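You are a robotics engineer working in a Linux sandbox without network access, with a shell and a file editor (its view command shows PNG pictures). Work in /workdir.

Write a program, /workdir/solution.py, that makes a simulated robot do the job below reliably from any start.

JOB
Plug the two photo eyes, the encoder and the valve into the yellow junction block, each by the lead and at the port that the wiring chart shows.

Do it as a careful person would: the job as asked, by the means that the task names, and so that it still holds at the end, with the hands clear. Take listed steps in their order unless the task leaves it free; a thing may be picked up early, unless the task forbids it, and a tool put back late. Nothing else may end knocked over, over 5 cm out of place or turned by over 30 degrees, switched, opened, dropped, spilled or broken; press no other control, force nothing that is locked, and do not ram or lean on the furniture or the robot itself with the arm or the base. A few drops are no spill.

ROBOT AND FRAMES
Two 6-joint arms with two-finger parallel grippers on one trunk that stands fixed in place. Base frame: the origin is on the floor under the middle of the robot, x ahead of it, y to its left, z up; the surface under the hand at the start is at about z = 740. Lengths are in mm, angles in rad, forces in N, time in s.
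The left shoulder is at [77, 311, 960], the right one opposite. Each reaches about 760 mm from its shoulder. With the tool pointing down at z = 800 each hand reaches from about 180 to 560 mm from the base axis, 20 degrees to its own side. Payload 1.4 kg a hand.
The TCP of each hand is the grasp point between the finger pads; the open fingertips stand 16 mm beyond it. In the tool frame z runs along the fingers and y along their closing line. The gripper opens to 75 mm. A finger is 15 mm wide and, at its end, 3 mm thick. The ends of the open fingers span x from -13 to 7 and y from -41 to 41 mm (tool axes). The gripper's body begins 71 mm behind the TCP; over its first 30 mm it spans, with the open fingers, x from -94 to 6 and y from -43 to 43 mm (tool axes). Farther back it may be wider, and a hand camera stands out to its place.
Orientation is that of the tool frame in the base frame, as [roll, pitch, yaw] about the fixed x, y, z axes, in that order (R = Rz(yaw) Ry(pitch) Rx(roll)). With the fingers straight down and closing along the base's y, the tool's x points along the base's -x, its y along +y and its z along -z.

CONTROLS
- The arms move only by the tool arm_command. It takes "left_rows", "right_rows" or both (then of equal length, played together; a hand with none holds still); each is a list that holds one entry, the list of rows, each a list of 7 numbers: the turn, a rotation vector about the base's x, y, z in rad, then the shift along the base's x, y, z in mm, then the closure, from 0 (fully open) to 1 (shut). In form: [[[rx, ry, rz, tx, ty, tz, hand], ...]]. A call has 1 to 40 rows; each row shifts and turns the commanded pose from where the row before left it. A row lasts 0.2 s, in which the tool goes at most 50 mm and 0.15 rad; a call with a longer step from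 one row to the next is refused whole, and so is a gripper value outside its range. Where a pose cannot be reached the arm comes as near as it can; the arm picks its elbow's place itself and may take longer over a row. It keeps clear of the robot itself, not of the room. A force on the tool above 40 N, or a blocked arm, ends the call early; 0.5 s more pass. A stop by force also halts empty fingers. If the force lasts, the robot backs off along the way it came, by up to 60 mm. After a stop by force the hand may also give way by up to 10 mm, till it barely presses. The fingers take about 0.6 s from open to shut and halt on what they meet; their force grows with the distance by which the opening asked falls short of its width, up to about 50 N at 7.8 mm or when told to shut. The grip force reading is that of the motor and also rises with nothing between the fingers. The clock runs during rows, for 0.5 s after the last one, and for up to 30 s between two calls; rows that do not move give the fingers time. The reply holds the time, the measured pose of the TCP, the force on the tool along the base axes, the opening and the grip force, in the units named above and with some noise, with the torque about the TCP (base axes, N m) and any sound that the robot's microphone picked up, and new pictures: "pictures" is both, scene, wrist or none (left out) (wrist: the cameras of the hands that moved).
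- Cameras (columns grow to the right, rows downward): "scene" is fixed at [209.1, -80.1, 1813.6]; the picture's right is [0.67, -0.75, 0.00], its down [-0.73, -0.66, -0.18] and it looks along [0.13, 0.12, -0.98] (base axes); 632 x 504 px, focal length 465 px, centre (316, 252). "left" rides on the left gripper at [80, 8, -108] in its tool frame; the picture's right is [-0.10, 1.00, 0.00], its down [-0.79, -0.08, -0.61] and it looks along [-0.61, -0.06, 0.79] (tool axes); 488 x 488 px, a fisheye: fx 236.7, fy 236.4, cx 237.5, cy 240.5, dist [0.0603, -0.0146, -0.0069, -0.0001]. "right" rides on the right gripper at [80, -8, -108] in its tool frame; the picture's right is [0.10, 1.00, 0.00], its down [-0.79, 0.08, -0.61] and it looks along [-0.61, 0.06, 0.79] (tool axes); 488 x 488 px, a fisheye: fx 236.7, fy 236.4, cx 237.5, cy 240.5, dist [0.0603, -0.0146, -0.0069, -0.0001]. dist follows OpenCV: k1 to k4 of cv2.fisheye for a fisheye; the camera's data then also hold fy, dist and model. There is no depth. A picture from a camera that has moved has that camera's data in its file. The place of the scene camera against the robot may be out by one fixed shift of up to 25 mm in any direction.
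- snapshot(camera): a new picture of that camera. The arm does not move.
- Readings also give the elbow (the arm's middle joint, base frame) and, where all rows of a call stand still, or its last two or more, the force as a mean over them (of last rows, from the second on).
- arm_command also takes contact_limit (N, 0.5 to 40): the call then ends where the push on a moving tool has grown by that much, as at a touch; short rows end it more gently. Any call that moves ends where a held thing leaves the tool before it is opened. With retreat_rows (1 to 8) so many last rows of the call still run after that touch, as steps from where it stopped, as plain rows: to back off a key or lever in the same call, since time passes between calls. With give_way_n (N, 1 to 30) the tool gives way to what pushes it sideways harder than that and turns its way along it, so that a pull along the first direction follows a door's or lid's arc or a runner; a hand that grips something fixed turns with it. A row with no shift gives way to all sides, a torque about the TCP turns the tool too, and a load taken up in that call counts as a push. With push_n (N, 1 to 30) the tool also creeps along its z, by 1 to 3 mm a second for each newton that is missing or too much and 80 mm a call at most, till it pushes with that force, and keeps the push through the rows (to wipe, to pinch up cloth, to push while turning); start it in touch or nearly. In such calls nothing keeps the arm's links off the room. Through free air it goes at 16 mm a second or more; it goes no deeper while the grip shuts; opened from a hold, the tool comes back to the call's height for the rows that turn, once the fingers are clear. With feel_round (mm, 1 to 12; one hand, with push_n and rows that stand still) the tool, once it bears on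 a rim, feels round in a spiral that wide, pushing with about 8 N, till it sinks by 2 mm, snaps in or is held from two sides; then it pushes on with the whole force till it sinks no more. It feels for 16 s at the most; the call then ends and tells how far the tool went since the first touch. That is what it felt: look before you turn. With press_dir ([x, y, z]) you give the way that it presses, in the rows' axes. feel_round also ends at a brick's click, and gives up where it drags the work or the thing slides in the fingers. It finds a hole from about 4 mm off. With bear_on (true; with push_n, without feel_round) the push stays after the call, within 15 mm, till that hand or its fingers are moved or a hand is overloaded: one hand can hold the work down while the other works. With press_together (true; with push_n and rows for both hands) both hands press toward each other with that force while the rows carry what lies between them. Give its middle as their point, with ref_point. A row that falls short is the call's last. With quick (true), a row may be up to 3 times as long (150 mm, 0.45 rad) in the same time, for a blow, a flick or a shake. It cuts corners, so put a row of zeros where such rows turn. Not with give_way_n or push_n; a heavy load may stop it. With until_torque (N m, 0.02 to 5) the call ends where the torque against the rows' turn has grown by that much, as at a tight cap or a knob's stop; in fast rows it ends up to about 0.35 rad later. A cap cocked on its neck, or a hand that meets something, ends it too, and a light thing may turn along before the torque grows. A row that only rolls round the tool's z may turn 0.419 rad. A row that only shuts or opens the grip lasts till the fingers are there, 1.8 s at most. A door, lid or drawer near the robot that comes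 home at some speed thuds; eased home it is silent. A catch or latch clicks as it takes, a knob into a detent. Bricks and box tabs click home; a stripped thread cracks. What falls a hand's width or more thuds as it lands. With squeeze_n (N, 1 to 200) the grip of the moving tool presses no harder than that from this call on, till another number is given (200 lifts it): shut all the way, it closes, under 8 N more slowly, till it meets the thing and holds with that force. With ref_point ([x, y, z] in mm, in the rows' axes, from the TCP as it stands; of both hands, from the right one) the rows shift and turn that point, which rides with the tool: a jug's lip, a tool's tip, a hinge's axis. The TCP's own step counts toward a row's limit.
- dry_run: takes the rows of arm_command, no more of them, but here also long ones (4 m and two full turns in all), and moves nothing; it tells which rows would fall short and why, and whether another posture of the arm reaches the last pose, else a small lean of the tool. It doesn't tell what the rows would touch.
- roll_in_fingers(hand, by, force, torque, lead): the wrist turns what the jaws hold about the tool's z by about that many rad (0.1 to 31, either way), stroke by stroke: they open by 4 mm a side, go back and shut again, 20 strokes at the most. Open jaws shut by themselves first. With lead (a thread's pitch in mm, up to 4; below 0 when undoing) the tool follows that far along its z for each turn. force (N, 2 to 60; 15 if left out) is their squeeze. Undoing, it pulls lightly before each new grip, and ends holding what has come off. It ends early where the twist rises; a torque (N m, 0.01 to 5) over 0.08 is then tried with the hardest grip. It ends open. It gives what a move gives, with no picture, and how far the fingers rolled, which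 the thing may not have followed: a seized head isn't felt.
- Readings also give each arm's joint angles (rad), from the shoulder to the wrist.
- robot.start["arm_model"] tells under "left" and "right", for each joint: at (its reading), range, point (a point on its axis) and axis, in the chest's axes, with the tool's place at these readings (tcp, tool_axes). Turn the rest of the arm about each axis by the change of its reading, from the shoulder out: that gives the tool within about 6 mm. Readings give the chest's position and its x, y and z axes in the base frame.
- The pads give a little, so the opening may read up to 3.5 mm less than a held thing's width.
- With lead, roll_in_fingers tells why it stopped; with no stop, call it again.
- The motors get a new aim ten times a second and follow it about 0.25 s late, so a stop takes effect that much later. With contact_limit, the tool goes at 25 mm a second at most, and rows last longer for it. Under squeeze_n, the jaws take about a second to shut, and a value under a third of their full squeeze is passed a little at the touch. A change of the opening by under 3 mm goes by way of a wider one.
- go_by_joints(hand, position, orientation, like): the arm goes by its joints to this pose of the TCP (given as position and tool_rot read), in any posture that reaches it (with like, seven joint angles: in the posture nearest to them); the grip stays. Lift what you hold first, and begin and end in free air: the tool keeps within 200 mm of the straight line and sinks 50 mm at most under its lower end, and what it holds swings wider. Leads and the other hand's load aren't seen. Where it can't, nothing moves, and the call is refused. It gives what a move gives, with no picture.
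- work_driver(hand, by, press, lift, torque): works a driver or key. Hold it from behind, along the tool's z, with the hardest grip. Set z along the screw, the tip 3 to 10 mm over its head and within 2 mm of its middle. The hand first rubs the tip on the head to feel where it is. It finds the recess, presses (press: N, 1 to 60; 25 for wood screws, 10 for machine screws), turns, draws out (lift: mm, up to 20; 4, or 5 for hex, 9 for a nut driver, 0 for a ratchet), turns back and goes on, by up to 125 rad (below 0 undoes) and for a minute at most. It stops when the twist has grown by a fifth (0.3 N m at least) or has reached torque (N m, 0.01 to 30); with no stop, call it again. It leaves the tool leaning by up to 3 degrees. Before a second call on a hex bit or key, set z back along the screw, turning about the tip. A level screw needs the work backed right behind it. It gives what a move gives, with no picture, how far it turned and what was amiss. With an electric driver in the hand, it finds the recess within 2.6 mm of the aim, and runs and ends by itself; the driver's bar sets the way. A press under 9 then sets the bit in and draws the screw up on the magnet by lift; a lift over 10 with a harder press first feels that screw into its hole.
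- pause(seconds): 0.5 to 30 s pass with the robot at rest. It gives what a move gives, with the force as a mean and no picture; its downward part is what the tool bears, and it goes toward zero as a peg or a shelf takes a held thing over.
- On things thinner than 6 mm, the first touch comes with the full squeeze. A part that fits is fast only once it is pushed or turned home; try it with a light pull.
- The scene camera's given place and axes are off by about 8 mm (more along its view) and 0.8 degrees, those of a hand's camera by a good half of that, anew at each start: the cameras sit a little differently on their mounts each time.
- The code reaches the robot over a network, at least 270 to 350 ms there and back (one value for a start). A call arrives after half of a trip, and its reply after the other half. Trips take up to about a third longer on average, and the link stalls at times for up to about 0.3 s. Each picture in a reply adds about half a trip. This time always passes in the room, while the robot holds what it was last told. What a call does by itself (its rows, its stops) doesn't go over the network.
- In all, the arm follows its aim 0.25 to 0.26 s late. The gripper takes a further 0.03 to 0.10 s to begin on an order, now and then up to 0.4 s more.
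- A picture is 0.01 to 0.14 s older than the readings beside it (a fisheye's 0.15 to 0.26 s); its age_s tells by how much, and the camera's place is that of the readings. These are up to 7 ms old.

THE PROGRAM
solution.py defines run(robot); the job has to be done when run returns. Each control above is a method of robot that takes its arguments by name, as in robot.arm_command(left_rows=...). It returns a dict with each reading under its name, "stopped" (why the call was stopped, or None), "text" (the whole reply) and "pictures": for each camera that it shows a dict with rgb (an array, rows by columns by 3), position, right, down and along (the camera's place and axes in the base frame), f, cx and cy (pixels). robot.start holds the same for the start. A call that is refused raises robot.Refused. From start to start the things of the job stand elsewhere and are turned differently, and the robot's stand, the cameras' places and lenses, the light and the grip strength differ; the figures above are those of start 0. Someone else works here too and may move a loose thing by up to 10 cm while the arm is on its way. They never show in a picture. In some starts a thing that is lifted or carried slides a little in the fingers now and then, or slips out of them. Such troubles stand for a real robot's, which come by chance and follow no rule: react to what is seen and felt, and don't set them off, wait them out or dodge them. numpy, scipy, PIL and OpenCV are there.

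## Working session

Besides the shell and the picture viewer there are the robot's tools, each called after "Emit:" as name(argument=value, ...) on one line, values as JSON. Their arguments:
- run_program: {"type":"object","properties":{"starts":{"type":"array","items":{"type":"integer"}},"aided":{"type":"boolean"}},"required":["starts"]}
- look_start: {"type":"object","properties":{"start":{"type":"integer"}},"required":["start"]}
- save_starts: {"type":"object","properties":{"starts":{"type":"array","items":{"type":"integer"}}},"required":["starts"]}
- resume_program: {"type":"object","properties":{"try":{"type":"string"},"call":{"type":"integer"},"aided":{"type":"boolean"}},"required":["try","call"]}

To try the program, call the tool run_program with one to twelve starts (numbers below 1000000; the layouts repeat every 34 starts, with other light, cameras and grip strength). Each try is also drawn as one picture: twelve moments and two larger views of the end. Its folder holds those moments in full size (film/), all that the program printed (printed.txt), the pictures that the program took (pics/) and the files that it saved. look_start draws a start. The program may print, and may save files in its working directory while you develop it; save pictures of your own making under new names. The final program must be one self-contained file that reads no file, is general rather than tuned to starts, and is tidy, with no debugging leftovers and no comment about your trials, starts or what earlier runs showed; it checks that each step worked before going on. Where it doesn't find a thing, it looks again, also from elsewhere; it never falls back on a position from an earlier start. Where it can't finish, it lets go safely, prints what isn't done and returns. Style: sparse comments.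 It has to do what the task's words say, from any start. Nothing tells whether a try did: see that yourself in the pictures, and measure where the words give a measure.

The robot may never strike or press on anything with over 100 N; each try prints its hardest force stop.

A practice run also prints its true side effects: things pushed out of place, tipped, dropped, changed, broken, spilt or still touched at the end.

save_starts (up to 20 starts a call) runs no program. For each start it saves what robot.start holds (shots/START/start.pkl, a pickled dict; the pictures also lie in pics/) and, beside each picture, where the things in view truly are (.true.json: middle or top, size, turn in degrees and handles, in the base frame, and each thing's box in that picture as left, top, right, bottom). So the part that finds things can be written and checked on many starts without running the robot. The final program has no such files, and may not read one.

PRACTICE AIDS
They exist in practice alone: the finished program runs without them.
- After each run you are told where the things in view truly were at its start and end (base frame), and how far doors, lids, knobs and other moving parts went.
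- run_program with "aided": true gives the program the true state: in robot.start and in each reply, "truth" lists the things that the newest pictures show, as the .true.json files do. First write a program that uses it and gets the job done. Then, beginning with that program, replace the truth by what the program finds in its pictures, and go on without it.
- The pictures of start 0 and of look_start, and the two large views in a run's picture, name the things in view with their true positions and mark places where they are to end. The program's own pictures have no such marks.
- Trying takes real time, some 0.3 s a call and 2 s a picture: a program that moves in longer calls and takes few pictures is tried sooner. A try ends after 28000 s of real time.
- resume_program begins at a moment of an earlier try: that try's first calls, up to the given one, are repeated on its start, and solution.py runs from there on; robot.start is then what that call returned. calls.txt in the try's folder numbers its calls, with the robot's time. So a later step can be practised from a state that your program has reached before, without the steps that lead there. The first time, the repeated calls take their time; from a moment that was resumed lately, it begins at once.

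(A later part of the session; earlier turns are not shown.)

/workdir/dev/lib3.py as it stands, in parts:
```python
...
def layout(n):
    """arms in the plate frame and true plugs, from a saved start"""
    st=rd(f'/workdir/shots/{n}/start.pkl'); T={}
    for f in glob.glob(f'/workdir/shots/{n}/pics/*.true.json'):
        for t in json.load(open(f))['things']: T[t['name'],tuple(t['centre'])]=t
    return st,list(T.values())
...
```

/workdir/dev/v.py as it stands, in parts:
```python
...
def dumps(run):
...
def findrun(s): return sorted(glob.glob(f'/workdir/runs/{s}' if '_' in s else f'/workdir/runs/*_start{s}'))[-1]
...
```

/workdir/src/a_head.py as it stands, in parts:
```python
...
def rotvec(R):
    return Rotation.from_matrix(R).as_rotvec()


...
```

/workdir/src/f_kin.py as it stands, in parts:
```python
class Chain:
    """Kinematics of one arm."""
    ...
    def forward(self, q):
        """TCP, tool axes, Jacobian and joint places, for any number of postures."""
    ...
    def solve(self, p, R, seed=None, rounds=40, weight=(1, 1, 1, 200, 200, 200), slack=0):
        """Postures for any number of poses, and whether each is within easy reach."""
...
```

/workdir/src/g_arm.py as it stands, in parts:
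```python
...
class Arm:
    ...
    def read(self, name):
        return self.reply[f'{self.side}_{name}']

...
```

```bash
cd /workdir && cat dev/devlog.py && cat build.sh && cat dev/lib3.py dev/ed.py dev/lg.sh dev/lgs.sh dev/v.py && ls runs | tail -30
```

```text
import pickle, time
np.set_printoptions(precision=2, suppress=True, linewidth=250, legacy='1.25')
DEV = dict(call=0, n=0, t=0, pic={}, dumps=[], t0=time.time())
def count_call(arm):
    DEV['call'] += 1; DEV['t'] = arm.reply['time_s']
    first = arm.reply['text'].split('\n')[0]
    if not first.startswith('time_s'): log('  text:', arm.reply['text'].split('time_s')[0][:300].replace('\n', ' | '))
    extra = [l for l in arm.reply['text'].split('chest axes')[-1].split('\n')[1:] if l and not l.startswith(('truth', 'picture', 'stops so far'))]
    if extra: log('  tail:', ' | '.join(extra)[:300])
    if arm.reply.get('pictures'): DEV['pic'][arm.side] = DEV['call'], DEV['n']; DEV['n'] += 1
def log_heard(arm):
    for l in arm.reply['text'].splitlines():
        if l.startswith('heard') or 'out of reach' in l: log('  !!', l[:160])
def log(*a):
    with open('log.txt', 'a') as f: print('%d %.0f' % (DEV['call'], DEV['t']), *['%.2f' % x if isinstance(x, (float, np.floating)) else x for x in a], file=f)
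def say(*a):
    log('###', *a); print(DEV['call'], *a)
def dump(tag, arm, cam, **more):
    more = {k: [tuple(p) for p in v] if k == 'plugs' else tuple(v) if k == 'prior' else v for k, v in more.items()}
    with open('dumps.pkl', 'ab') as f:
        pickle.dump(dict(tag=tag, side=arm.side, call=DEV['pic'][arm.side][0], npic=DEV['pic'][arm.side][1], R=cam.R, t=cam.t, f=cam.f, c=cam.c, k=cam.k, hidden=np.packbits(cam.hidden), q=arm.q, pose=arm.pose,
                         eye=(arm.eye.R, arm.eye.t), width=arm.read('grip_width'), truth=arm.reply.get('truth'), **more), f)
def truths(job, arm, colour, near=None):
    T = [(np.array(t['centre']), t['tilt']) for t in arm.reply.get('truth') or [] if t['name'] == colour + ' plug']
    T = [((c - job.fit[:3]) @ turn(Z * job.fit[3]), c, tilt) for c, tilt in T]
    if near is not None: return 'T ' + ' '.join('%s %d' % (c, tilt) for p, c, tilt in T if norm(p - near) < 90)
    return 'T ' + ' '.join('%s %d' % (p.round(), tilt) for p, c, tilt in T)


#!/bin/bash
# build.sh [dev|final] [extra file]
cd /workdir
if [ "$1" = final ]; then cat src/*.py | grep -v '# dev$' > solution.py; else cat src/a_head.py dev/devlog.py $(ls src/*.py | grep -v a_head) $2 > solution.py; fi
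python3 -m py_compile solution.py && wc -l solution.py
exec(open('/workdir/dev/lib2.py').read())
VERB=[0]
def log(*a):
    if VERB[0]: print(*a)
def count_call(*a): pass
def dump(*a,**k): pass
for f in sorted(glob.glob('/workdir/src/[g-y]_*.py')): exec(compile(open(f).read(),f,'exec'))
class Fake:
    def __init__(s,st): s.start=st
def layout(n):
    """arms in the plate frame and true plugs, from a saved start"""
    st=rd(f'/workdir/shots/{n}/start.pkl'); T={}
    for f in glob.glob(f'/workdir/shots/{n}/pics/*.true.json'):
        for t in json.load(open(f))['things']: T[t['name'],tuple(t['centre'])]=t
    return st,list(T.values())
def log_heard(*a): pass
class Ed:
    def __init__(s,name): s.p='/workdir/src/'+name+'.py'; s.s=open(s.p).read()
    def rep(s,a,b,n=1):
        assert s.s.count(a)>=1 and (n==0 or s.s.count(a)==n), (s.s.count(a),a)
        s.s=s.s.replace(a,b); s.save()
    def between(s,a,b,new):
        i=s.s.index(a); j=s.s.index(b,i) if b else len(s.s); s.s=s.s[:i]+new+s.s[j:]; s.save()
    def save(s): open(s.p,'w').write(s.s)
#!/bin/bash
# lg.sh RUN pattern [from] [to] [cols]
d=$(ls -d /workdir/runs/$1 /workdir/runs/*_start$1 2>/dev/null | tail -1)
awk -v a=${3:-0} -v b=${4:-99999} '$1>=a && $1<=b' $d/log.txt | grep -E "$2" | sed -E -e 's/array//g' -e 's/stopped in row.*(limit at [0-9]+ N).*/STOP \1/' -e 's/([0-9]\.[0-9])[0-9]*/\1/g' -e 's/\.0?([] ,])/\1/g' -e 's/ +/ /g' -e 's/\[ /[/g' -e 's/ \]/]/g' -e 's/[(),]//g' -e 's/^([0-9]+) [0-9]+/\1/' | cut -c1-${5:-150}
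#!/bin/bash
/workdir/dev/lg.sh $1 "$2" $3 $4 400 | sed -E 's/^([0-9]+ search [a-z]+).* T /\1 T /; s/stopped in row/STOP/' | cut -c1-${5:-110}
"""v.py RUN cols scale [x0,y0,x1,y1] call[:tag] ... -> view/a.png"""
exec(open('/workdir/dev/lib3.py').read())
def dumps(run):
    out=[]
    with open(run+'/dumps.pkl','rb') as f:
        while True:
            try: out.append(pickle.load(f))
            except EOFError: break
    calls=sorted({d['call'] for d in out})
    for d in out: d.setdefault('npic',calls.index(d['call']))
    return out
def camof(run,d):
    rgb=cv2.imread(sorted([f for f in glob.glob(run+'/pics/*.png') if '/000_' not in f],key=lambda f:int(f.split('/')[-1].split('_')[0]))[d['npic']])[:,:,::-1].copy()
    cam=Camera(dict(rgb=rgb,position=d['t'],right=d['R'][:,0],down=d['R'][:,1],along=d['R'][:,2],f=d['f'][0],fy=d['f'][1],cx=d['c'][0],cy=d['c'][1],dist=d['k']))
    cam.hidden=np.unpackbits(d['hidden'])[:488*488].reshape(488,488)
    return cam
def findrun(s): return sorted(glob.glob(f'/workdir/runs/{s}' if '_' in s else f'/workdir/runs/*_start{s}'))[-1]
def draw(run,d,box,sc,plain=False):
    cam=camof(run,d); x0,y0,x1,y1=box; im=gam(zoom(cam.rgb,x0,y0,x1,y1,sc)) if sc>=1 else gam(cv2.resize(cam.rgb[y0:y1,x0:x1],None,fx=sc,fy=sc,interpolation=cv2.INTER_AREA))
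    def pts(P,col):
        for u,v in (cam.project(P)+.5-[x0,y0])*sc: cv2.circle(im,(int(u),int(v)),0 if sc<3 else 1,col,-1)
    if not plain:
        if d['tag']=='reg':
            room=Room(); room.seated=d['seated']; pts(Outline(cam,room.solids,BENCH,cam.hidden).P,(255,0,255))
        for k,p in enumerate(d.get('plugs',[])):
            p=Plug(*p); A=plug_axes(p.tip,Y+.01*X); o=Outline(cam.within(A,p.centre),plug_model(d['colour'])); pts(p.centre+o.P@A.T,(255,0,0) if k==0 else (255,255,0))
    cv2.putText(im,f"{d['call']} {d['tag']}",(2,12),0,.45,(255,255,255),1)
    return im
if __name__=='__main__' and sys.argv[0].endswith('v.py'):
    run=findrun(sys.argv[1]); D=dumps(run); cols=int(sys.argv[2]); sc=float(sys.argv[3]); A=sys.argv[4:]; box=(0,0,488,488)
    if ',' in A[0]: box=tuple(map(int,A.pop(0).split(',')))
    ims=[]
    for a in A:
        if '/' in a: r,a=a.split('/'); run=findrun(r); D=dumps(run)
        c,_,tag=a.partition(':'); plain=tag=='-'; tag='' if plain else tag
        d=min([d for d in D if not tag or d['tag']==tag][::-1],key=lambda d:abs(d['call']-int(c)))
        ims.append(draw(run,d,box,sc,plain))
    wr('a',tile(ims,cols))
018_start46
019_start63
020_start0
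020_start46
020_start56
020_start63
021_start0
021_start63
022_start0
022_start63
023_start17
023_start27
023_start38
023_start46
023_start62
023_start63
024_start0
024_start17
024_start27
024_start38
024_start62
024_start63
025_start0
025_start27
025_start38
025_start39
025_start40
025_start46
025_start57
025_start62
```

```bash
cd /workdir && ls runs/025_start39 && dev/lgs.sh 025_start39 '###|plan' | head -60 && sed -n 1,5p runs/025_start39/calls.txt | cut -c1-400; cat dev/t33.py
```

```text
calls.txt
dumps.pkl
film
film.png
log.txt
pics
printed.txt
solution.py
406 ### the right arm STOP limit at 40 N
418 plan 52.4 right [75 -1 0 1 0 37.4] [125 -558 -115 20]
435 ### the right arm STOP limit at 40 N
456 plan 22.2 left [102 1 -10 0 0 12.2] [125 558 95 -20]
481 ### orange slid out
495 plan 21.4 left [63 1 10 0 0 21.4] None
532 ### orange C in
547 plan 50.9 right [88 1 45 1 0 59.9] [80 -558 -95 10]
565 ### the right arm STOP limit at 40 N
574 ### the right arm STOP limit at 40 N
578 plan 19.6 right [115 -1 5 0 0 11.3] [80 -558 -85 0]
582 ### the right arm STOP limit at 40 N
593 plan 40.7 right [88 1 10 1 0 42.4] [80 -558 -95 10]
611 ### the right arm STOP limit at 40 N
633 plan 13.8 right [88 1 5 0 0 6.9] [80 -558 -95 10]
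651 ### the right arm STOP limit at 40 N
663 plan 18.8 right [115 -1 5 0 0 9.3] [80 -558 -85 0]
667 ### the right arm STOP limit at 40 N
677 ### the right arm STOP limit at 40 N
681 ### the right arm STOP limit at 40 N
702 plan 13 right [88 1 5 0 0 5.8] [80 -558 -95 10]
720 ### the right arm STOP limit at 40 N
732 plan 14.4 right [88 1 5 0 0 5.8] [80 -558 -95 10]
752 ### the right arm STOP limit at 40 N
764 plan 21.6 right [102 1 0 0 0 3.4] [80 -558 -105 10]
780 ### the right arm STOP limit at 40 N
791 ### the right arm STOP limit at 40 N
822 ### no loose purple plug is to be seen
836 ### no loose purple plug is to be seen
850 plan 76.6 left [115 1 0 0 0 16.3] [165 220 75 -20]
910 ### purple F in
924 plan 34.6 left [63 1 -5 0 10 34.6] None
960 ### black D in
965 plan 27.4 right [102 1 0 0 0 6.5] [120 -420 -90 10]
1042 ### the purple plug has slid in the fingers
1054 plan 14.8 right [63 1 0 0 20 11.7] None
1090 ### purple encoder in
1096 plan 1.7 left [63 1 0 0 0 1.7] None
1132 ### green far eye in
1137 plan 87 right [115 1 -20 0 0 67.5] [105 -380 -90 10]
1196 ### black valve in
1201 plan 6.7 left [63 1 0 0 -10 6.7] None
1237 ### orange near eye in
1 2.4 s arm_command
2 3.5 s arm_command
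3 9.5 s arm_command
4 10.6 s arm_command
5 17.4 s arm_command
exec(open('/workdir/dev/v.py').read().split("if __name__")[0])
np.set_printoptions(precision=2,suppress=True,linewidth=200)
import re
st,T=layout(0); print(np.array(st['arm_model']['right']['range']).tolist())
for r in ('39','27','38','0','40','62'):
    run=findrun(r); D=dumps(run); L=open(run+'/log.txt').read().splitlines()
    F={int(l.split()[0]):np.array(l.rsplit('[',1)[1].strip(' ]').split(),float) for l in L if ' near [' in l}
    rows=[(d['side'][0],d['call'],d['q'],norm(F[d['call']])) for d in D if d['tag']=='near' and d['call'] in F]
    print('==',r,[l[:200] for l in L if l.split()[2]=='fit'][-1][10:])
    for s,c,q,f in rows:
        if f>9 or q[3]>1.36: print(s,c,q,round(f))
```

```bash
cd /workdir && dev/lg.sh 025_start39 'text|###|plan|!!' 0 800 330 | cut -c1-260 | head -50
```

```text
36 plan 14.3 left [102 -1 -5 0 0 7.2] [80 558 95 -10]
61 ### green slid out
75 plan 7 left [63 1 5 0 0 7] None
107 !! heard: snap
111 ### green A in
126 plan 24.5 right [88 -1 10 0 0 11.2] [125 -558 -105 20]
131 ### the right arm STOP limit at 40 N
138 ### the right arm STOP limit at 40 N
151 plan 49.5 right [75 1 35 1 0 54] [125 -558 -95 10]
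169 ### the right arm STOP limit at 40 N
181 plan 49.4 right [88 1 30 1 0 52.4] [125 -558 -95 20]
198 ### the right arm STOP limit at 40 N
220 plan 25 right [102 1 15 0 0 17.2] [125 -558 -95 20]
237 ### the right arm STOP limit at 40 N
249 plan 30.3 right [115 1 10 0 0 13.5] [125 -558 -105 20]
266 ### the right arm STOP limit at 40 N
278 plan 28.8 right [102 1 15 0 0 17.2] [125 -558 -95 20]
295 ### the right arm STOP limit at 40 N
307 plan 27.6 right [88 1 20 0 0 20.8] [125 -558 -95 20]
321 ### the right arm STOP limit at 40 N
339 plan 21.6 right [102 1 10 0 0 12.2] [125 -558 -95 20]
356 ### the right arm STOP limit at 40 N
371 plan 16.8 right [102 1 0 0 0 5.3] [125 -558 -95 20]
376 ### the right arm STOP limit at 40 N
389 plan 46.4 right [88 1 10 1 0 42.7] [125 -558 -95 20]
406 ### the right arm STOP limit at 40 N
418 plan 52.4 right [75 -1 0 1 0 37.4] [125 -558 -115 20]
435 ### the right arm STOP limit at 40 N
456 plan 22.2 left [102 1 -10 0 0 12.2] [125 558 95 -20]
481 ### orange slid out
495 plan 21.4 left [63 1 10 0 0 21.4] None
528 !! heard: snap
532 ### orange C in
547 plan 50.9 right [88 1 45 1 0 59.9] [80 -558 -95 10]
565 ### the right arm STOP limit at 40 N
569 !! heard: thud
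574 ### the right arm STOP limit at 40 N
578 plan 19.6 right [115 -1 5 0 0 11.3] [80 -558 -85 0]
582 ### the right arm STOP limit at 40 N
593 plan 40.7 right [88 1 10 1 0 42.4] [80 -558 -95 10]
611 ### the right arm STOP limit at 40 N
633 plan 13.8 right [88 1 5 0 0 6.9] [80 -558 -95 10]
651 ### the right arm STOP limit at 40 N
663 plan 18.8 right [115 -1 5 0 0 9.3] [80 -558 -85 0]
667 ### the right arm STOP limit at 40 N
677 ### the right arm STOP limit at 40 N
681 ### the right arm STOP limit at 40 N
702 plan 13 right [88 1 5 0 0 5.8] [80 -558 -95 10]
720 ### the right arm STOP limit at 40 N
732 plan 14.4 right [88 1 5 0 0 5.8] [80 -558 -95 10]
```

```bash
cd /workdir && sed -i "s/strip(' \]').split()/strip(' ]').replace(',',' ').split()/" dev/t33.py && OMP_NUM_THREADS=1 python3 dev/t33.py | head -120
```

```text
[[-2.58309, 3.01942], [-1.53589, 2.05949], [0.0, 0.0], [0.03491, 3.05433], [-1.53589, 1.53589], [0.03491, 3.10669], [-2.05949, 2.05949]]
== 39 [479.23 -10.14 738.95] [-1.53  1.61 -0.08 -0.04  0.39  0.16 -1.75 -1.46  0.68  0.01  4.48 -0.07 -1.51]
r 130 [0.23 1.3  0.54 1.08 1.59 1.9 ] 33
== 27 [440.57 -15.   739.94] [-3.12  2.18 -0.23 -0.72 -2.85  0.27  0.55 -1.35 -0.01  0.13  2.85  1.88 -0.52]
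== 38 [ 489.56 -100.78  739.56] [-0.01  0.48  0.15 -0.5   0.33  1.6   3.18  0.48  0.06 -0.42  0.29  1.64  3.57]
r 132 [ 0.2   1.21  0.71  1.24  1.64 -0.35] 12
r 134 [ 0.2   1.2   0.74  1.22  1.64 -0.37] 24
l 519 [ 0.09  1.42  0.48  1.4   1.92 -1.22] 1
l 555 [ 0.1   1.42  0.46  1.43  1.94 -1.32] 1
l 557 [ 0.07  1.42  0.47  1.42  1.88 -1.14] 1
l 599 [ 0.1   1.46  0.38  1.47  1.96 -1.36] 1
l 601 [ 0.1   1.44  0.44  1.44  1.95 -1.31] 2
l 643 [ 0.1   1.48  0.37  1.37  2.   -1.4 ] 1
l 645 [ 0.1   1.41  0.49  1.41  1.94 -1.3 ] 0
== 0 [438.05 -13.55 739.87] [-3.02  2.34 -0.25 -0.61 -2.48  0.61 -1.05 -1.79  0.1   0.12  3.42  1.04  0.05]
== 40 [484.18 -98.83 739.2 ] [ 0.51 -0.64  0.58 -0.19  2.43 -0.14  1.42  1.01  0.09 -0.27  0.65  1.47 -0.91]
r 195 [0.02 1.25 0.6  1.37 1.98 1.8 ] 3
== 62 [331.33 -51.84 739.24] [-0.73  0.23 -0.13  0.47  0.46 -0.42  0.78 -0.48 -0.28  0.62  1.72 -0.75 -0.67]
```

```bash
cd /workdir && grep -E '^(12[4-9]|13[0-9]|16[0-9]) ' runs/025_start39/log.txt | cut -c1-420 | head -50; tail -12 runs/025_start39/printed.txt | cut -c1-200
```

```text
124 339   reg 0.78 [-0.43  0.67 -0.04] [ 0.07 -0.15  0.17]
126 344   reg 0.80 [-4.09 -2.28 -2.33] [-0.41 -0.02  0.16]
126 344 search black (array([ 144.44, -151.08,    8.5 ]), array([-0.07, -1.  ,  0.  ]), 0.83) (array([192.59, 369.91,   7.49]), array([-0.01,  1.  ,  0.  ]), 0.65) (array([  2.33, 168.98,  16.85]), array([ 0.86, -0.51,  0.  ]), 0.38) (array([  3.05, 263.62,  17.1 ]), array([ 0.95, -0.3 ,  0.  ]), 0.36) T [191. 383.   9.] 90 [ 158. -135.    9.] 90
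126 344 plan 24.50 right [88.  -1.  10.   0.   0.  11.2] [ 125. -558. -105.   20.]
128 354   reg 0.65 [-10.56  -4.7   -1.63] [-0.19  0.21  0.02]
128 354 hover (array([ 153.87, -149.17,    7.78]), array([-0.07, -1.  ,  0.  ]), 0.91)
130 359  near [ 159.69 -150.84    7.78] [-0.07 -1.   -0.  ] 0.85 [  9.83 -18.78 -28.6 ] [-32.0, -7.6, -4.6]
131 360   tail: stopped in row 2 (right hand): the force on the tool passed its limit at 40 N (the readings are from after the stop); the commanded pose is now the measured one
131 360 ### the right arm stopped in row 2 (right hand): the force on the tool passed its limit at 40 N
134 365   tail: stopped in row 3 (right hand): the force on the tool passed its limit at 40 N (the readings are from after the stop); the commanded pose is now the measured one
138 371   tail: stopped in row 3 (right hand): the force on the tool passed its limit at 40 N (the readings are from after the stop); the commanded pose is now the measured one
138 371 ### the right arm stopped in row 3 (right hand): the force on the tool passed its limit at 40 N
160 415  near [ 143.39 -151.26    7.12] [-0.11 -0.99  0.  ] 0.88 [ 3.93 -0.49 -9.88] [-2.5, -1.8, 0.9]
162 418  down [ 0.37 -3.64 -1.74] 3.54 [-4.1, -2.6, 1.6]
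164 421  shut [-3.68 -4.99 -0.02] 2.09 [0.77 0.13 0.3 ] 2.50 [-3.8, -2.0, 4.7]
165 422    T [ 638. -151.  747.] 90
168 427   slid 0.54 0.62 [ 4.79  2.77 -0.88] [-1.62 -0.32  5.98]
168 427   held [22.98  2.77 23.43] [0.96 0.11 0.26] 0.62 2.50
169 432   tail: stopped in row 7 (right hand): the force on the tool passed its limit at 40 N (the readings are from after the stop); the commanded pose is now the measured one
169 432 ### the right arm stopped in row 7 (right hand): the force on the tool passed its limit at 40 N
752 the right arm stopped in row 10 (right hand): the force on the tool passed its limit at 40 N
780 the right arm stopped in row 4 (right hand): the force on the tool passed its limit at 40 N
791 the right arm stopped in row 3 (right hand): the force on the tool passed its limit at 40 N
822 no loose purple plug is to be seen
836 no loose purple plug is to be seen
910 purple F in
960 black D in
1042 the purple plug has slid in the fingers
1090 purple encoder in
1132 green far eye in
1196 black valve in
1237 orange near eye in
```

View /workdir/runs/025_start39/film.png

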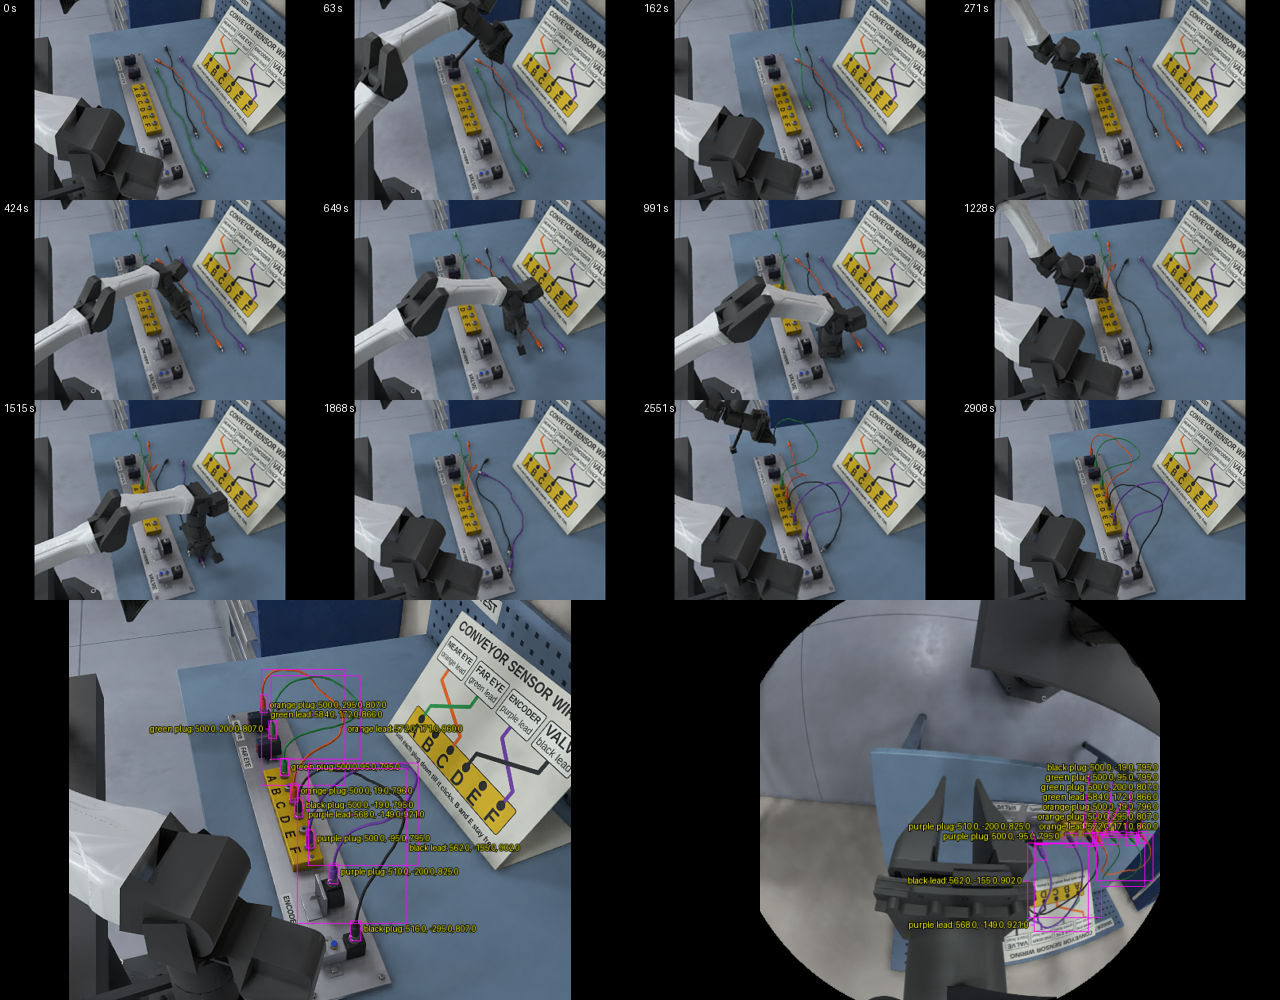

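```bash
cd /workdir && cp solution.py dev/old/solution025.py && cat > solution.py <<'EOF'
import numpy as np
np.set_printoptions(precision=2, suppress=True, linewidth=200)
def show(tag, r):
    print(tag, np.array(r['right_position']), np.array(r['right_joint angles'])[[0,1,3,4,5,6]], np.array(r['right_force']), np.array(r['right_wrist_torque']), np.array(r['right_elbow']), (r['stopped'] or '')[:20])
def run(robot):
    show('start', robot.start)
    def go(tag, rows):
        r = robot.arm_command(right_rows=[[[*map(float, s), .6] for s in rows] + [[0]*6+[.6]]*3])
        show(tag, r)
        if 'out of reach' in r['text']: print('  short')
    go('still', [[0]*6])
    for k in range(3): go('up', [[0,0,0,0,0,8]])
    for k in range(3): go('dn', [[0,0,0,0,0,-8]])
    for k in range(3): go('back', [[0,0,0,-8,0,0]])
    for k in range(3): go('fwd', [[0,0,0,8,0,0]])
    for k in range(3): go('right', [[0,0,0,0,-8,0]])
    for k in range(3): go('left', [[0,0,0,0,8,0]])
    for k in range(3): go('roll', [[0,0,.12,0,0,0]])
    for k in range(6): go('roll-', [[0,0,-.12,0,0,0]])
EOF
```

```text
(no output)
```

Emit:
resume_program(try="025_start39", call=130, aided=true)

```text
start 39: the program ran to its end; ended at 400 s after 28 calls; force stops 6, the hardest at 74 N; side effects: none; picture: runs/026_start39/film.png
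truly, at the start (base frame, mm): orange lead middle [678.0, 32.0, 744.0]; orange plug middle [619.0, 281.0, 746.0], turned 27.0 degrees; orange plug middle [692.0, -227.0, 747.0], turned -178.0 degrees; green lead middle [600.0, -43.0, 743.0]; green plug middle [593.0, 216.0, 747.0], turned -179.0 degrees; green plug middle [607.0, -303.0, 747.0], turned -179.0 degrees; purple lead middle [744.0, 6.0, 743.0]; purple plug middle [725.0, 265.0, 747.0], turned -176.0 degrees; purple plug middle [762.0, -253.0, 747.0], turned 4.0 degrees; black lead middle [658.0, 107.0, 743.0]; black plug middle [682.0, 366.0, 747.0], turned -4.0 degrees; black plug middle [634.0, -151.0, 747.0], turned 174.0 degrees
truly, at the end (base frame, mm): orange lead middle [678.0, 32.0, 744.0]; orange plug middle [620.0, 281.0, 747.0], turned 26.0 degrees; orange plug middle [692.0, -227.0, 747.0], turned -178.0 degrees; green lead middle [549.0, 282.0, 795.0]; green plug middle [564.0, 523.0, 747.0], turned -2.0 degrees; green plug middle [500.0, 95.0, 795.0], turned -171.0 degrees; purple lead middle [744.0, 6.0, 743.0]; purple plug middle [725.0, 265.0, 747.0], turned -176.0 degrees; purple plug middle [762.0, -253.0, 747.0], turned 4.0 degrees; black lead middle [658.0, 107.0, 743.0]; black plug middle [682.0, 366.0, 747.0], turned -4.0 degrees; black plug middle [638.0, -152.0, 747.0], turned 176.0 degrees; wiring chart middle [876.0, 9.0, 873.0], turned -83.0 degrees
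.01] [ 313.8 -238.2 1061.1] 
back [ 595.6 -130.9  771.4] [0.24 1.13 0.95 0.88 1.59 1.91] [ 2.4  0.2 -1. ] [0.   0.06 0.01] [ 312.9 -239.5 1073.5] 
fwd [ 606.1 -130.3  774.6] [0.24 1.17 0.86 0.91 1.59 1.91] [-3.2 -0.4 -0.2] [-0.01  0.01  0.01] [ 317.7 -236.2 1065.6] 
fwd [ 613.  -130.2  773.9] [0.23 1.22 0.77 0.96 1.59 1.9 ] [-3.6 -0.9 -0.8] [-0.01  0.   -0.03] [ 320.2 -238.2 1051. ] 
fwd [ 622.5 -130.4  775.8] [0.23 1.28 0.63 1.03 1.59 1.9 ] [-5.3 -0.6 -0.2] [ 0.   -0.03  0.  ] [ 325.1 -237.2 1035.8] 
right [ 620.2 -140.1  771.5] [0.21 1.28 0.65 1.02 1.59 1.89] [ 3.6  0.7 -0.9] [-0.01  0.04 -0.02] [ 329.  -242.6 1037.9] 
right [ 619.3 -147.9  772.8] [0.2  1.26 0.69 1.01 1.59 1.87] [ 4.5  0.9 -0.7] [ 0.    0.02 -0.03] [ 328.  -247.5 1040.3] 
right [ 620.1 -155.7  772.5] [0.18 1.25 0.7  1.   1.58 1.86] [ 3.1  1.5 -0.2] [ 0.01  0.05 -0.04] [ 324.5 -251.3 1042.7] 
left [ 621.9 -147.6  775.1] [0.2  1.26 0.68 1.   1.58 1.87] [-2.  -0.4  0.1] [ 0.02 -0.05 -0.02] [ 326.4 -248.  1044.2] 
left [ 622.3 -138.   775.5] [0.21 1.28 0.65 1.02 1.59 1.88] [-3.9 -0.1 -0.9] [-0.03 -0.02  0.04] [ 323.6 -244.4 1034.8] 
left [ 621.6 -131.3  775.2] [0.23 1.29 0.62 1.04 1.59 1.89] [-2.9 -1.  -0.6] [ 0.02 -0.02 -0.01] [ 327.1 -238.8 1033. ] 
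roll [ 636.2 -125.8  790.5] [0.21 1.34 0.48 1.06 1.54 1.78] [-11.4  -5.   15.1] [-0.25  0.38  0.11] [ 329.5 -238.1 1022.2] 
roll [ 618.6 -127.9  768.6] [0.21 1.36 0.52 1.07 1.51 1.73] [ 1.3  0.  -2.8] [0.02 0.01 0.02] [ 331.6 -241.6 1016.9] stopped in row 2 (ri
roll [ 576.1 -139.   709.5] [0.14 1.62 0.26 1.32 1.3  1.77] [-4.2 -5.2  3.1] [ 0.04 -0.04  0.08] [ 341.2 -258.2  947.4] stopped in row 3 (ri
roll- [ 554.6 -140.   687. ] [0.15 1.7  0.18 1.41 1.29 1.85] [-0.4 -0.6 -1.1] [ 0.    0.   -0.01] [ 335.9 -258.4  926.3] stopped in row 3 (ri
roll- [ 545.4 -142.6  678.9] [0.14 1.8  0.01 1.52 1.29 1.95] [-4.4  0.6 -0.8] [-0.02  0.06 -0.02] [ 332.1 -260.6  896.9] stopped in row 4 (ri
roll- [ 550.2 -142.   680.2] [0.14 1.78 0.05 1.49 1.29 1.96] [-1.6  0.3  0.1] [0.   0.03 0.  ] [ 333.3 -261.5  907.6] stopped in row 2 (ri
  short
roll- [ 569.1 -138.2  695.2] [0.14 1.77 0.01 1.46 1.27 1.98] [-2.3 -2.6 10.2] [-0.08 -0.27 -0.02] [ 335.  -261.   910.8] stopped in row 2 (ri
  short
roll- [ 586.5 -134.9  709.9] [0.13 1.74 0.02 1.41 1.23 1.98] [-0.1 -5.6 19.8] [-0.23 -0.46 -0.08] [ 339.  -264.1  914.2] 
  short
roll- [ 628.8 -130.   760. ] [0.11 1.68 0.01 1.3  1.15 2.  ] [-2.  -9.2 20.9] [-0.27 -0.21 -0.16] [ 340.4 -267.1  932.2] stopped in row 2 (ri
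  short
```

```bash
cd /workdir && head -14 runs/026_start39/printed.txt | cut -c1-200; ls runs/026_start39/film
```

```text
start [ 633.9 -127.2  801.1] [0.23 1.29 0.52 1.08 1.59 1.9 ] [-25.9  -5.9  -3.3] [ 0.   -0.01 -0.01] [ 326.8 -238.  1029.2] 
still [ 633.9 -127.3  801. ] [0.23 1.29 0.52 1.08 1.59 1.9 ] [-24.8  -5.5  -2.5] [0.04 0.01 0.  ] [ 326.8 -238.  1029.2] 
up [ 623.6 -129.7  786.1] [0.23 1.31 0.54 1.1  1.59 1.9 ] [-16.4  -4.1  -2.9] [-0.01  0.03  0.07] [ 327.5 -238.5 1027.5] stopped in row 2 (ri
up [ 628.2 -128.8  801.4] [0.23 1.29 0.52 1.11 1.59 1.9 ] [-19.2  -4.6  -1.4] [0.   0.   0.02] [ 327.1 -239.3 1031.3] 
up [ 615.5 -132.   789.5] [0.23 1.3  0.53 1.15 1.59 1.9 ] [-6.8 -1.7 -2.5] [0.01 0.05 0.06] [ 326.6 -235.5 1030.7] stopped in row 3 (ri
dn [ 619.2 -131.2  785. ] [0.23 1.29 0.57 1.1  1.59 1.9 ] [ 5.4  1.8 -1. ] [-0.03  0.06  0.01] [ 326.3 -237.7 1032.2] 
dn [ 621.6 -131.   781.3] [0.23 1.29 0.58 1.07 1.59 1.9 ] [-3.1 -1.4  0. ] [-0.02 -0.02 -0.02] [ 326.3 -237.7 1032.2] 
dn [ 622.  -129.7  774.3] [0.23 1.31 0.59 1.05 1.59 1.9 ] [-2.7 -0.8 -0.6] [ 0.    0.03 -0.01] [ 330.  -239.1 1028.5] 
back [ 612.9 -131.1  772. ] [0.23 1.24 0.73 0.99 1.59 1.9 ] [ 5.9  1.4 -2. ] [0.01 0.04 0.04] [ 322.5 -239.6 1047.7] 
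back [ 603.9 -130.5  772.7] [0.24 1.17 0.86 0.92 1.59 1.9 ] [ 3.6  0.5 -0.6] [-0.05  0.06  0.01] [ 313.8 -238.2 1061.1] 
back [ 595.6 -130.9  771.4] [0.24 1.13 0.95 0.88 1.59 1.91] [ 2.4  0.2 -1. ] [0.   0.06 0.01] [ 312.9 -239.5 1073.5] 
fwd [ 606.1 -130.3  774.6] [0.24 1.17 0.86 0.91 1.59 1.91] [-3.2 -0.4 -0.2] [-0.01  0.01  0.01] [ 317.7 -236.2 1065.6] 
fwd [ 613.  -130.2  773.9] [0.23 1.22 0.77 0.96 1.59 1.9 ] [-3.6 -0.9 -0.8] [-0.01  0.   -0.03] [ 320.2 -238.2 1051. ] 
fwd [ 622.5 -130.4  775.8] [0.23 1.28 0.63 1.03 1.59 1.9 ] [-5.3 -0.6 -0.2] [ 0.   -0.03  0.  ] [ 325.1 -237.2 1035.8] 
00_0s.png
01_24s.png
02_54s.png
03_74s.png
04_102s.png
05_124s.png
06_158s.png
07_188s.png
08_232s.png
09_280s.png
10_347s.png
11_400s.png
```

View /workdir/runs/026_start39/film.png

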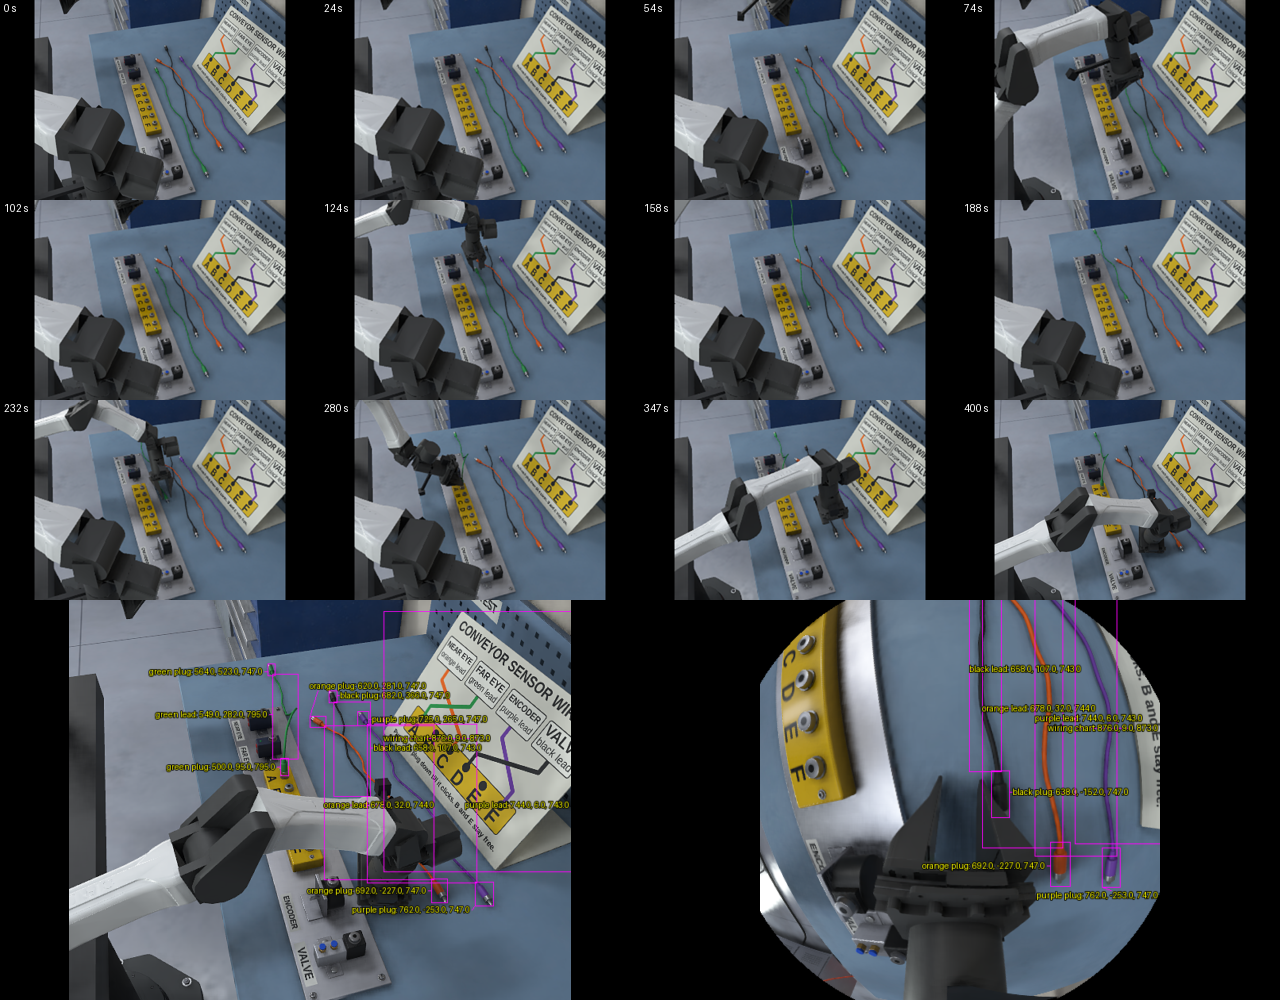

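```bash
cd /workdir && cat > dev/t34.py <<'EOF'
exec(open('/workdir/dev/v.py').read().split("if __name__")[0])
np.set_printoptions(precision=1,suppress=True,linewidth=200)
r=sys.argv[1]; run=findrun('025_start'+r); D=dumps(run)
st,T=layout(int(r)%34)
# plate pose from seated plugs
last=[d for d in D if d['truth']][-40:]
P={}
for d in last:
    for t in d['truth']:
        if 'plug' in t['name'] and t['tilt']<20: P[t['name'],round(t['centre'][1]/30)]=t['centre']
print(sorted(P.values(),key=lambda c:c[1]))
O=np.array([float(sys.argv[2]),float(sys.argv[3]),740])
for side in ('left','right'):
    ch=Chain(st,side); ch.low-=1; ch.high+=1
    rows=[]
    for d in D:
        if d['tag']=='reg' and d['side']==side and d['share']>.55:
            R=d['R']@d['eye'][0].T; p=d['t']-R@d['eye'][1]+O
            p0,R0=ch.forward(d['q'])[:2]
            q,ok=ch.solve(p,R,d['q'])
            rows.append((d['call'],d['q'],p-p0,np.degrees(rotvec(R@R0.T)),np.degrees(rotvec(R0.T@R)),np.degrees(q-d['q']),ok))
    rows.sort(key=lambda r:r[1][2])
    for c,q,dp,dr,drt,dq,ok in rows[:8]+rows[8::max(1,len(rows)//12)]: print(side[0],c,' '.join('%.2f'%v for v in q),dp,dr,dq,ok)
EOF
OMP_NUM_THREADS=1 python3 dev/t34.py 39 489.4 0
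```

```text
[[516.0, -295.0, 807.0], [510.0, -200.0, 825.0], [500.0, -95.0, 795.0], [500.0, -19.0, 795.0], [500.0, 19.0, 796.0], [500.0, 95.0, 795.0], [500.0, 200.0, 807.0], [500.0, 295.0, 807.0]]
l 495 0.67 0.84 0.49 1.23 1.98 0.58 [-0.9 -0.9  0.2] [ 1.5  0.3 -1.9] [ 0.2  2.3 -4.7  2.7 -0.1 -2.1] True
l 38 0.23 1.20 0.49 1.41 1.79 1.91 [-2.  -1.5 -0.1] [ 0.3  0.6 -1.9] [ 0.2  0.9 -1.7  1.2  0.1 -1.7] True
l 829 0.13 0.84 0.59 1.37 1.62 0.16 [1.  1.  1.5] [ 0.6  0.4 -1.7] [-0.   2.3 -4.8  2.9 -0.1 -1.8] True
l 815 0.13 0.82 0.61 1.36 1.62 0.17 [0.6 0.3 2. ] [ 0.6  0.5 -1.8] [ 0.1  2.2 -4.7  2.9 -0.1 -1.8] True
l 77 0.29 1.20 0.65 1.08 1.15 1.88 [-1.9 -0.2 -1.2] [ 0.9 -0.8 -1.6] [ 0.2  0.1 -0.2  0.3  0.7 -1.7] True
l 843 0.14 0.80 0.65 1.33 1.62 0.17 [0.7 1.3 1.9] [ 0.6  0.5 -1.7] [-0.1  1.9 -4.   2.5 -0.1 -1.8] True
l 75 0.66 0.76 0.66 1.15 1.98 0.57 [-1.2 -1.1 -0.3] [ 1.5  0.3 -1.9] [ 0.3  1.  -1.8  1.2 -0.  -2.1] True
l 1094 -0.35 0.57 0.73 1.34 1.40 -0.27 [-0.7  1.   0.4] [ 0.3  0.1 -1.8] [-0.2  0.4 -0.9  0.8 -0.7 -2. ] True
l 1199 -0.35 0.56 0.73 1.34 1.40 -0.27 [-3.  -1.7  2.3] [ 0.8 -0.1 -1.6] [ 0.2 -1.2  1.4 -0.3 -0.1 -1.6] True
l 540 0.36 0.69 0.86 1.34 1.65 0.38 [ 0.2 -0.4  2. ] [ 0.6  0.3 -2. ] [ 0.2  1.1 -2.3  1.6 -0.  -1.9] True
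l 1096 0.03 0.47 0.93 1.30 1.58 0.07 [-0.9 -0.9  1.9] [ 0.7  0.2 -2. ] [ 0.3  0.3 -0.9  0.9 -0.1 -1.8] True
l 626 0.36 0.64 0.97 1.29 1.65 0.38 [-0.2 -0.6  1.6] [ 0.6  0.2 -2.1] [ 0.3  0.6 -1.3  0.9  0.  -1.9] True
l 491 -0.17 0.62 1.02 1.32 1.55 -0.12 [0.1 0.9 0.1] [-0.2  0.1 -1.8] [-0.1  0.3 -0.4  0.4 -0.5 -1.9] True
l 831 0.16 0.58 1.07 1.31 1.60 0.19 [1.2 1.7 2.4] [ 0.3  0.3 -1.8] [-0.1  0.9 -1.9  1.4 -0.1 -1.9] True
l 839 -0.03 0.56 1.13 1.28 1.56 -0.00 [-0.3  0.2  1.6] [ 0.1  0.  -2. ] [ 0.1  0.  -0.4  0.5 -0.2 -1.9] True
l 899 0.92 0.92 1.46 -0.09 2.34 0.60 [-0.5  3.1 -1. ] [ 2.3 -0.2 -1.2] [ 0.  -0.1  0.7 -0.8  0.1 -2.7] True
l 950 0.80 0.75 1.83 -0.35 2.25 0.51 [-1.5  1.9  0.1] [ 2.2 -0.1 -1.4] [ 0.1 -0.2  0.5 -0.4 -0.1 -2.7] True
l 529 0.75 0.72 1.99 -0.52 2.20 0.44 [1.  1.4 5. ] [ 1.7 -1.  -1.1] [ 0.1 -0.5  0.5 -1.1  0.3 -2.7] True
l 1126 0.31 0.48 2.44 -0.84 1.84 0.20 [-0.7  0.7  4.8] [ 1.9 -0.6 -1.1] [ 0.2 -1.   0.4 -0.   0.2 -2.2] True
r 666 0.23 1.20 0.50 1.26 2.02 1.86 [-15.2  -8.  -11.4] [-1.5  5.3  1.6] [-0.5  3.  -4.2  5.7 -0.  -2.3] True
r 581 0.22 1.20 0.52 1.28 2.02 1.83 [-12.8  -8.8  -9.2] [-1.4  5.3  1.5] [ -0.6   6.5 -11.6   9.5   0.   -2.3] True
r 151 0.54 0.87 0.52 1.35 1.75 0.53 [ -2.3 -13.8 -11.2] [-3.6  4.4  1.6] [ -1.1   9.3 -16.2  11.6  -0.1  -2.9] False
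r 128 0.26 1.17 0.55 1.15 1.59 1.92 [-13.  -10.2 -12.2] [-1.7  5.2  1.6] [ -0.7   9.5 -17.7  13.6  -0.1  -2.3] True
r 126 0.53 0.84 0.56 1.34 1.74 0.53 [ -1.7 -13.  -10.4] [-3.5  4.5  1.6] [ -1.   10.3 -18.4  12.8  -0.1  -2.8] False
r 220 0.53 0.84 0.56 1.35 1.74 0.54 [ -1.9 -12.8 -11.1] [-3.5  4.6  1.7] [ -1.   10.5 -18.4  12.8  -0.2  -2.9] False
r 374 0.16 1.13 0.60 1.25 1.37 -1.21 [-9.2 -4.9 -7.1] [-0.7  5.1  1.6] [ -0.4  11.1 -20.7  14.8  -0.2  -2. ] False
r 278 0.52 0.80 0.62 1.32 1.75 0.52 [ -0.8 -12.2 -10.4] [-3.5  4.8  1.6] [ -1.   12.2 -21.9  14.8  -0.2  -2.8] False
r 181 0.54 0.81 0.64 1.30 1.74 0.54 [ -0.1 -12.1  -9.7] [-3.6  4.5  1.7] [ -1.   12.5 -22.6  15.1  -0.2  -2.9] True
r 820 0.44 0.79 0.73 1.35 1.65 0.45 [ -0.6 -10.   -5.5] [-2.7  4.7  1.7] [ -0.9  10.6 -18.8  13.4  -0.1  -2.6] True
r 623 0.37 0.71 0.86 1.32 1.63 0.40 [-0.5 -8.  -4.8] [-2.3  4.8  1.8] [ -0.7   7.6 -12.6  10.   -0.1  -2.5] True
r 804 0.37 0.68 0.93 1.28 1.64 0.39 [-0.1 -8.3 -4.2] [-2.3  4.8  1.6] [ -0.8   7.1 -11.6   9.6  -0.1  -2.5] True
r 596 0.16 0.95 0.99 0.95 1.64 -1.38 [-1.5 -0.9 -7.9] [-0.8  5.4  1.8] [ -0.2   6.8 -12.   10.5  -0.5  -1.9] True
r 179 0.20 0.58 1.08 1.22 1.61 0.23 [-0.6 -4.9 -4.3] [-1.3  4.9  1.6] [-0.5  6.1 -9.1  8.1 -0.2 -2.1] True
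r 445 -0.15 0.56 1.11 1.20 1.55 -0.12 [-0.4  4.3 -5.3] [1.  5.  1.6] [ 0.5  6.  -8.6  7.7 -0.5 -1. ] True
r 802 -0.15 0.54 1.13 1.19 1.55 -0.12 [12.3  1.9 11.9] [0.3 1.3 1.6] [  0.4   6.1 -12.6   7.9  -0.4  -1.1] True
r 850 -0.08 0.53 1.18 1.17 1.57 -0.05 [-1.1  1.  -4.5] [0.6 4.9 1.4] [ 0.1  5.5 -7.8  7.3 -0.5 -1.3] True
r 1248 0.52 0.32 1.69 0.49 1.86 0.47 [  3.  -10.1 -11.8] [-3.8  4.5  1.5] [-1.2  4.  -4.9  5.8 -0.6 -3.1] True
r 1022 0.32 0.33 2.48 -0.85 1.85 0.20 [  7.9  -5.  -19.2] [-3.4  5.   0.9] [-1.1  3.1 -4.7  6.6 -1.1 -2.5] True
r 1183 0.00 0.37 2.55 -0.99 1.56 0.04 [  7.7   0.8 -18.5] [-1.5  5.1  0.8] [ 0.3  2.7 -4.8  7.2  0.1 -1.5] True
```

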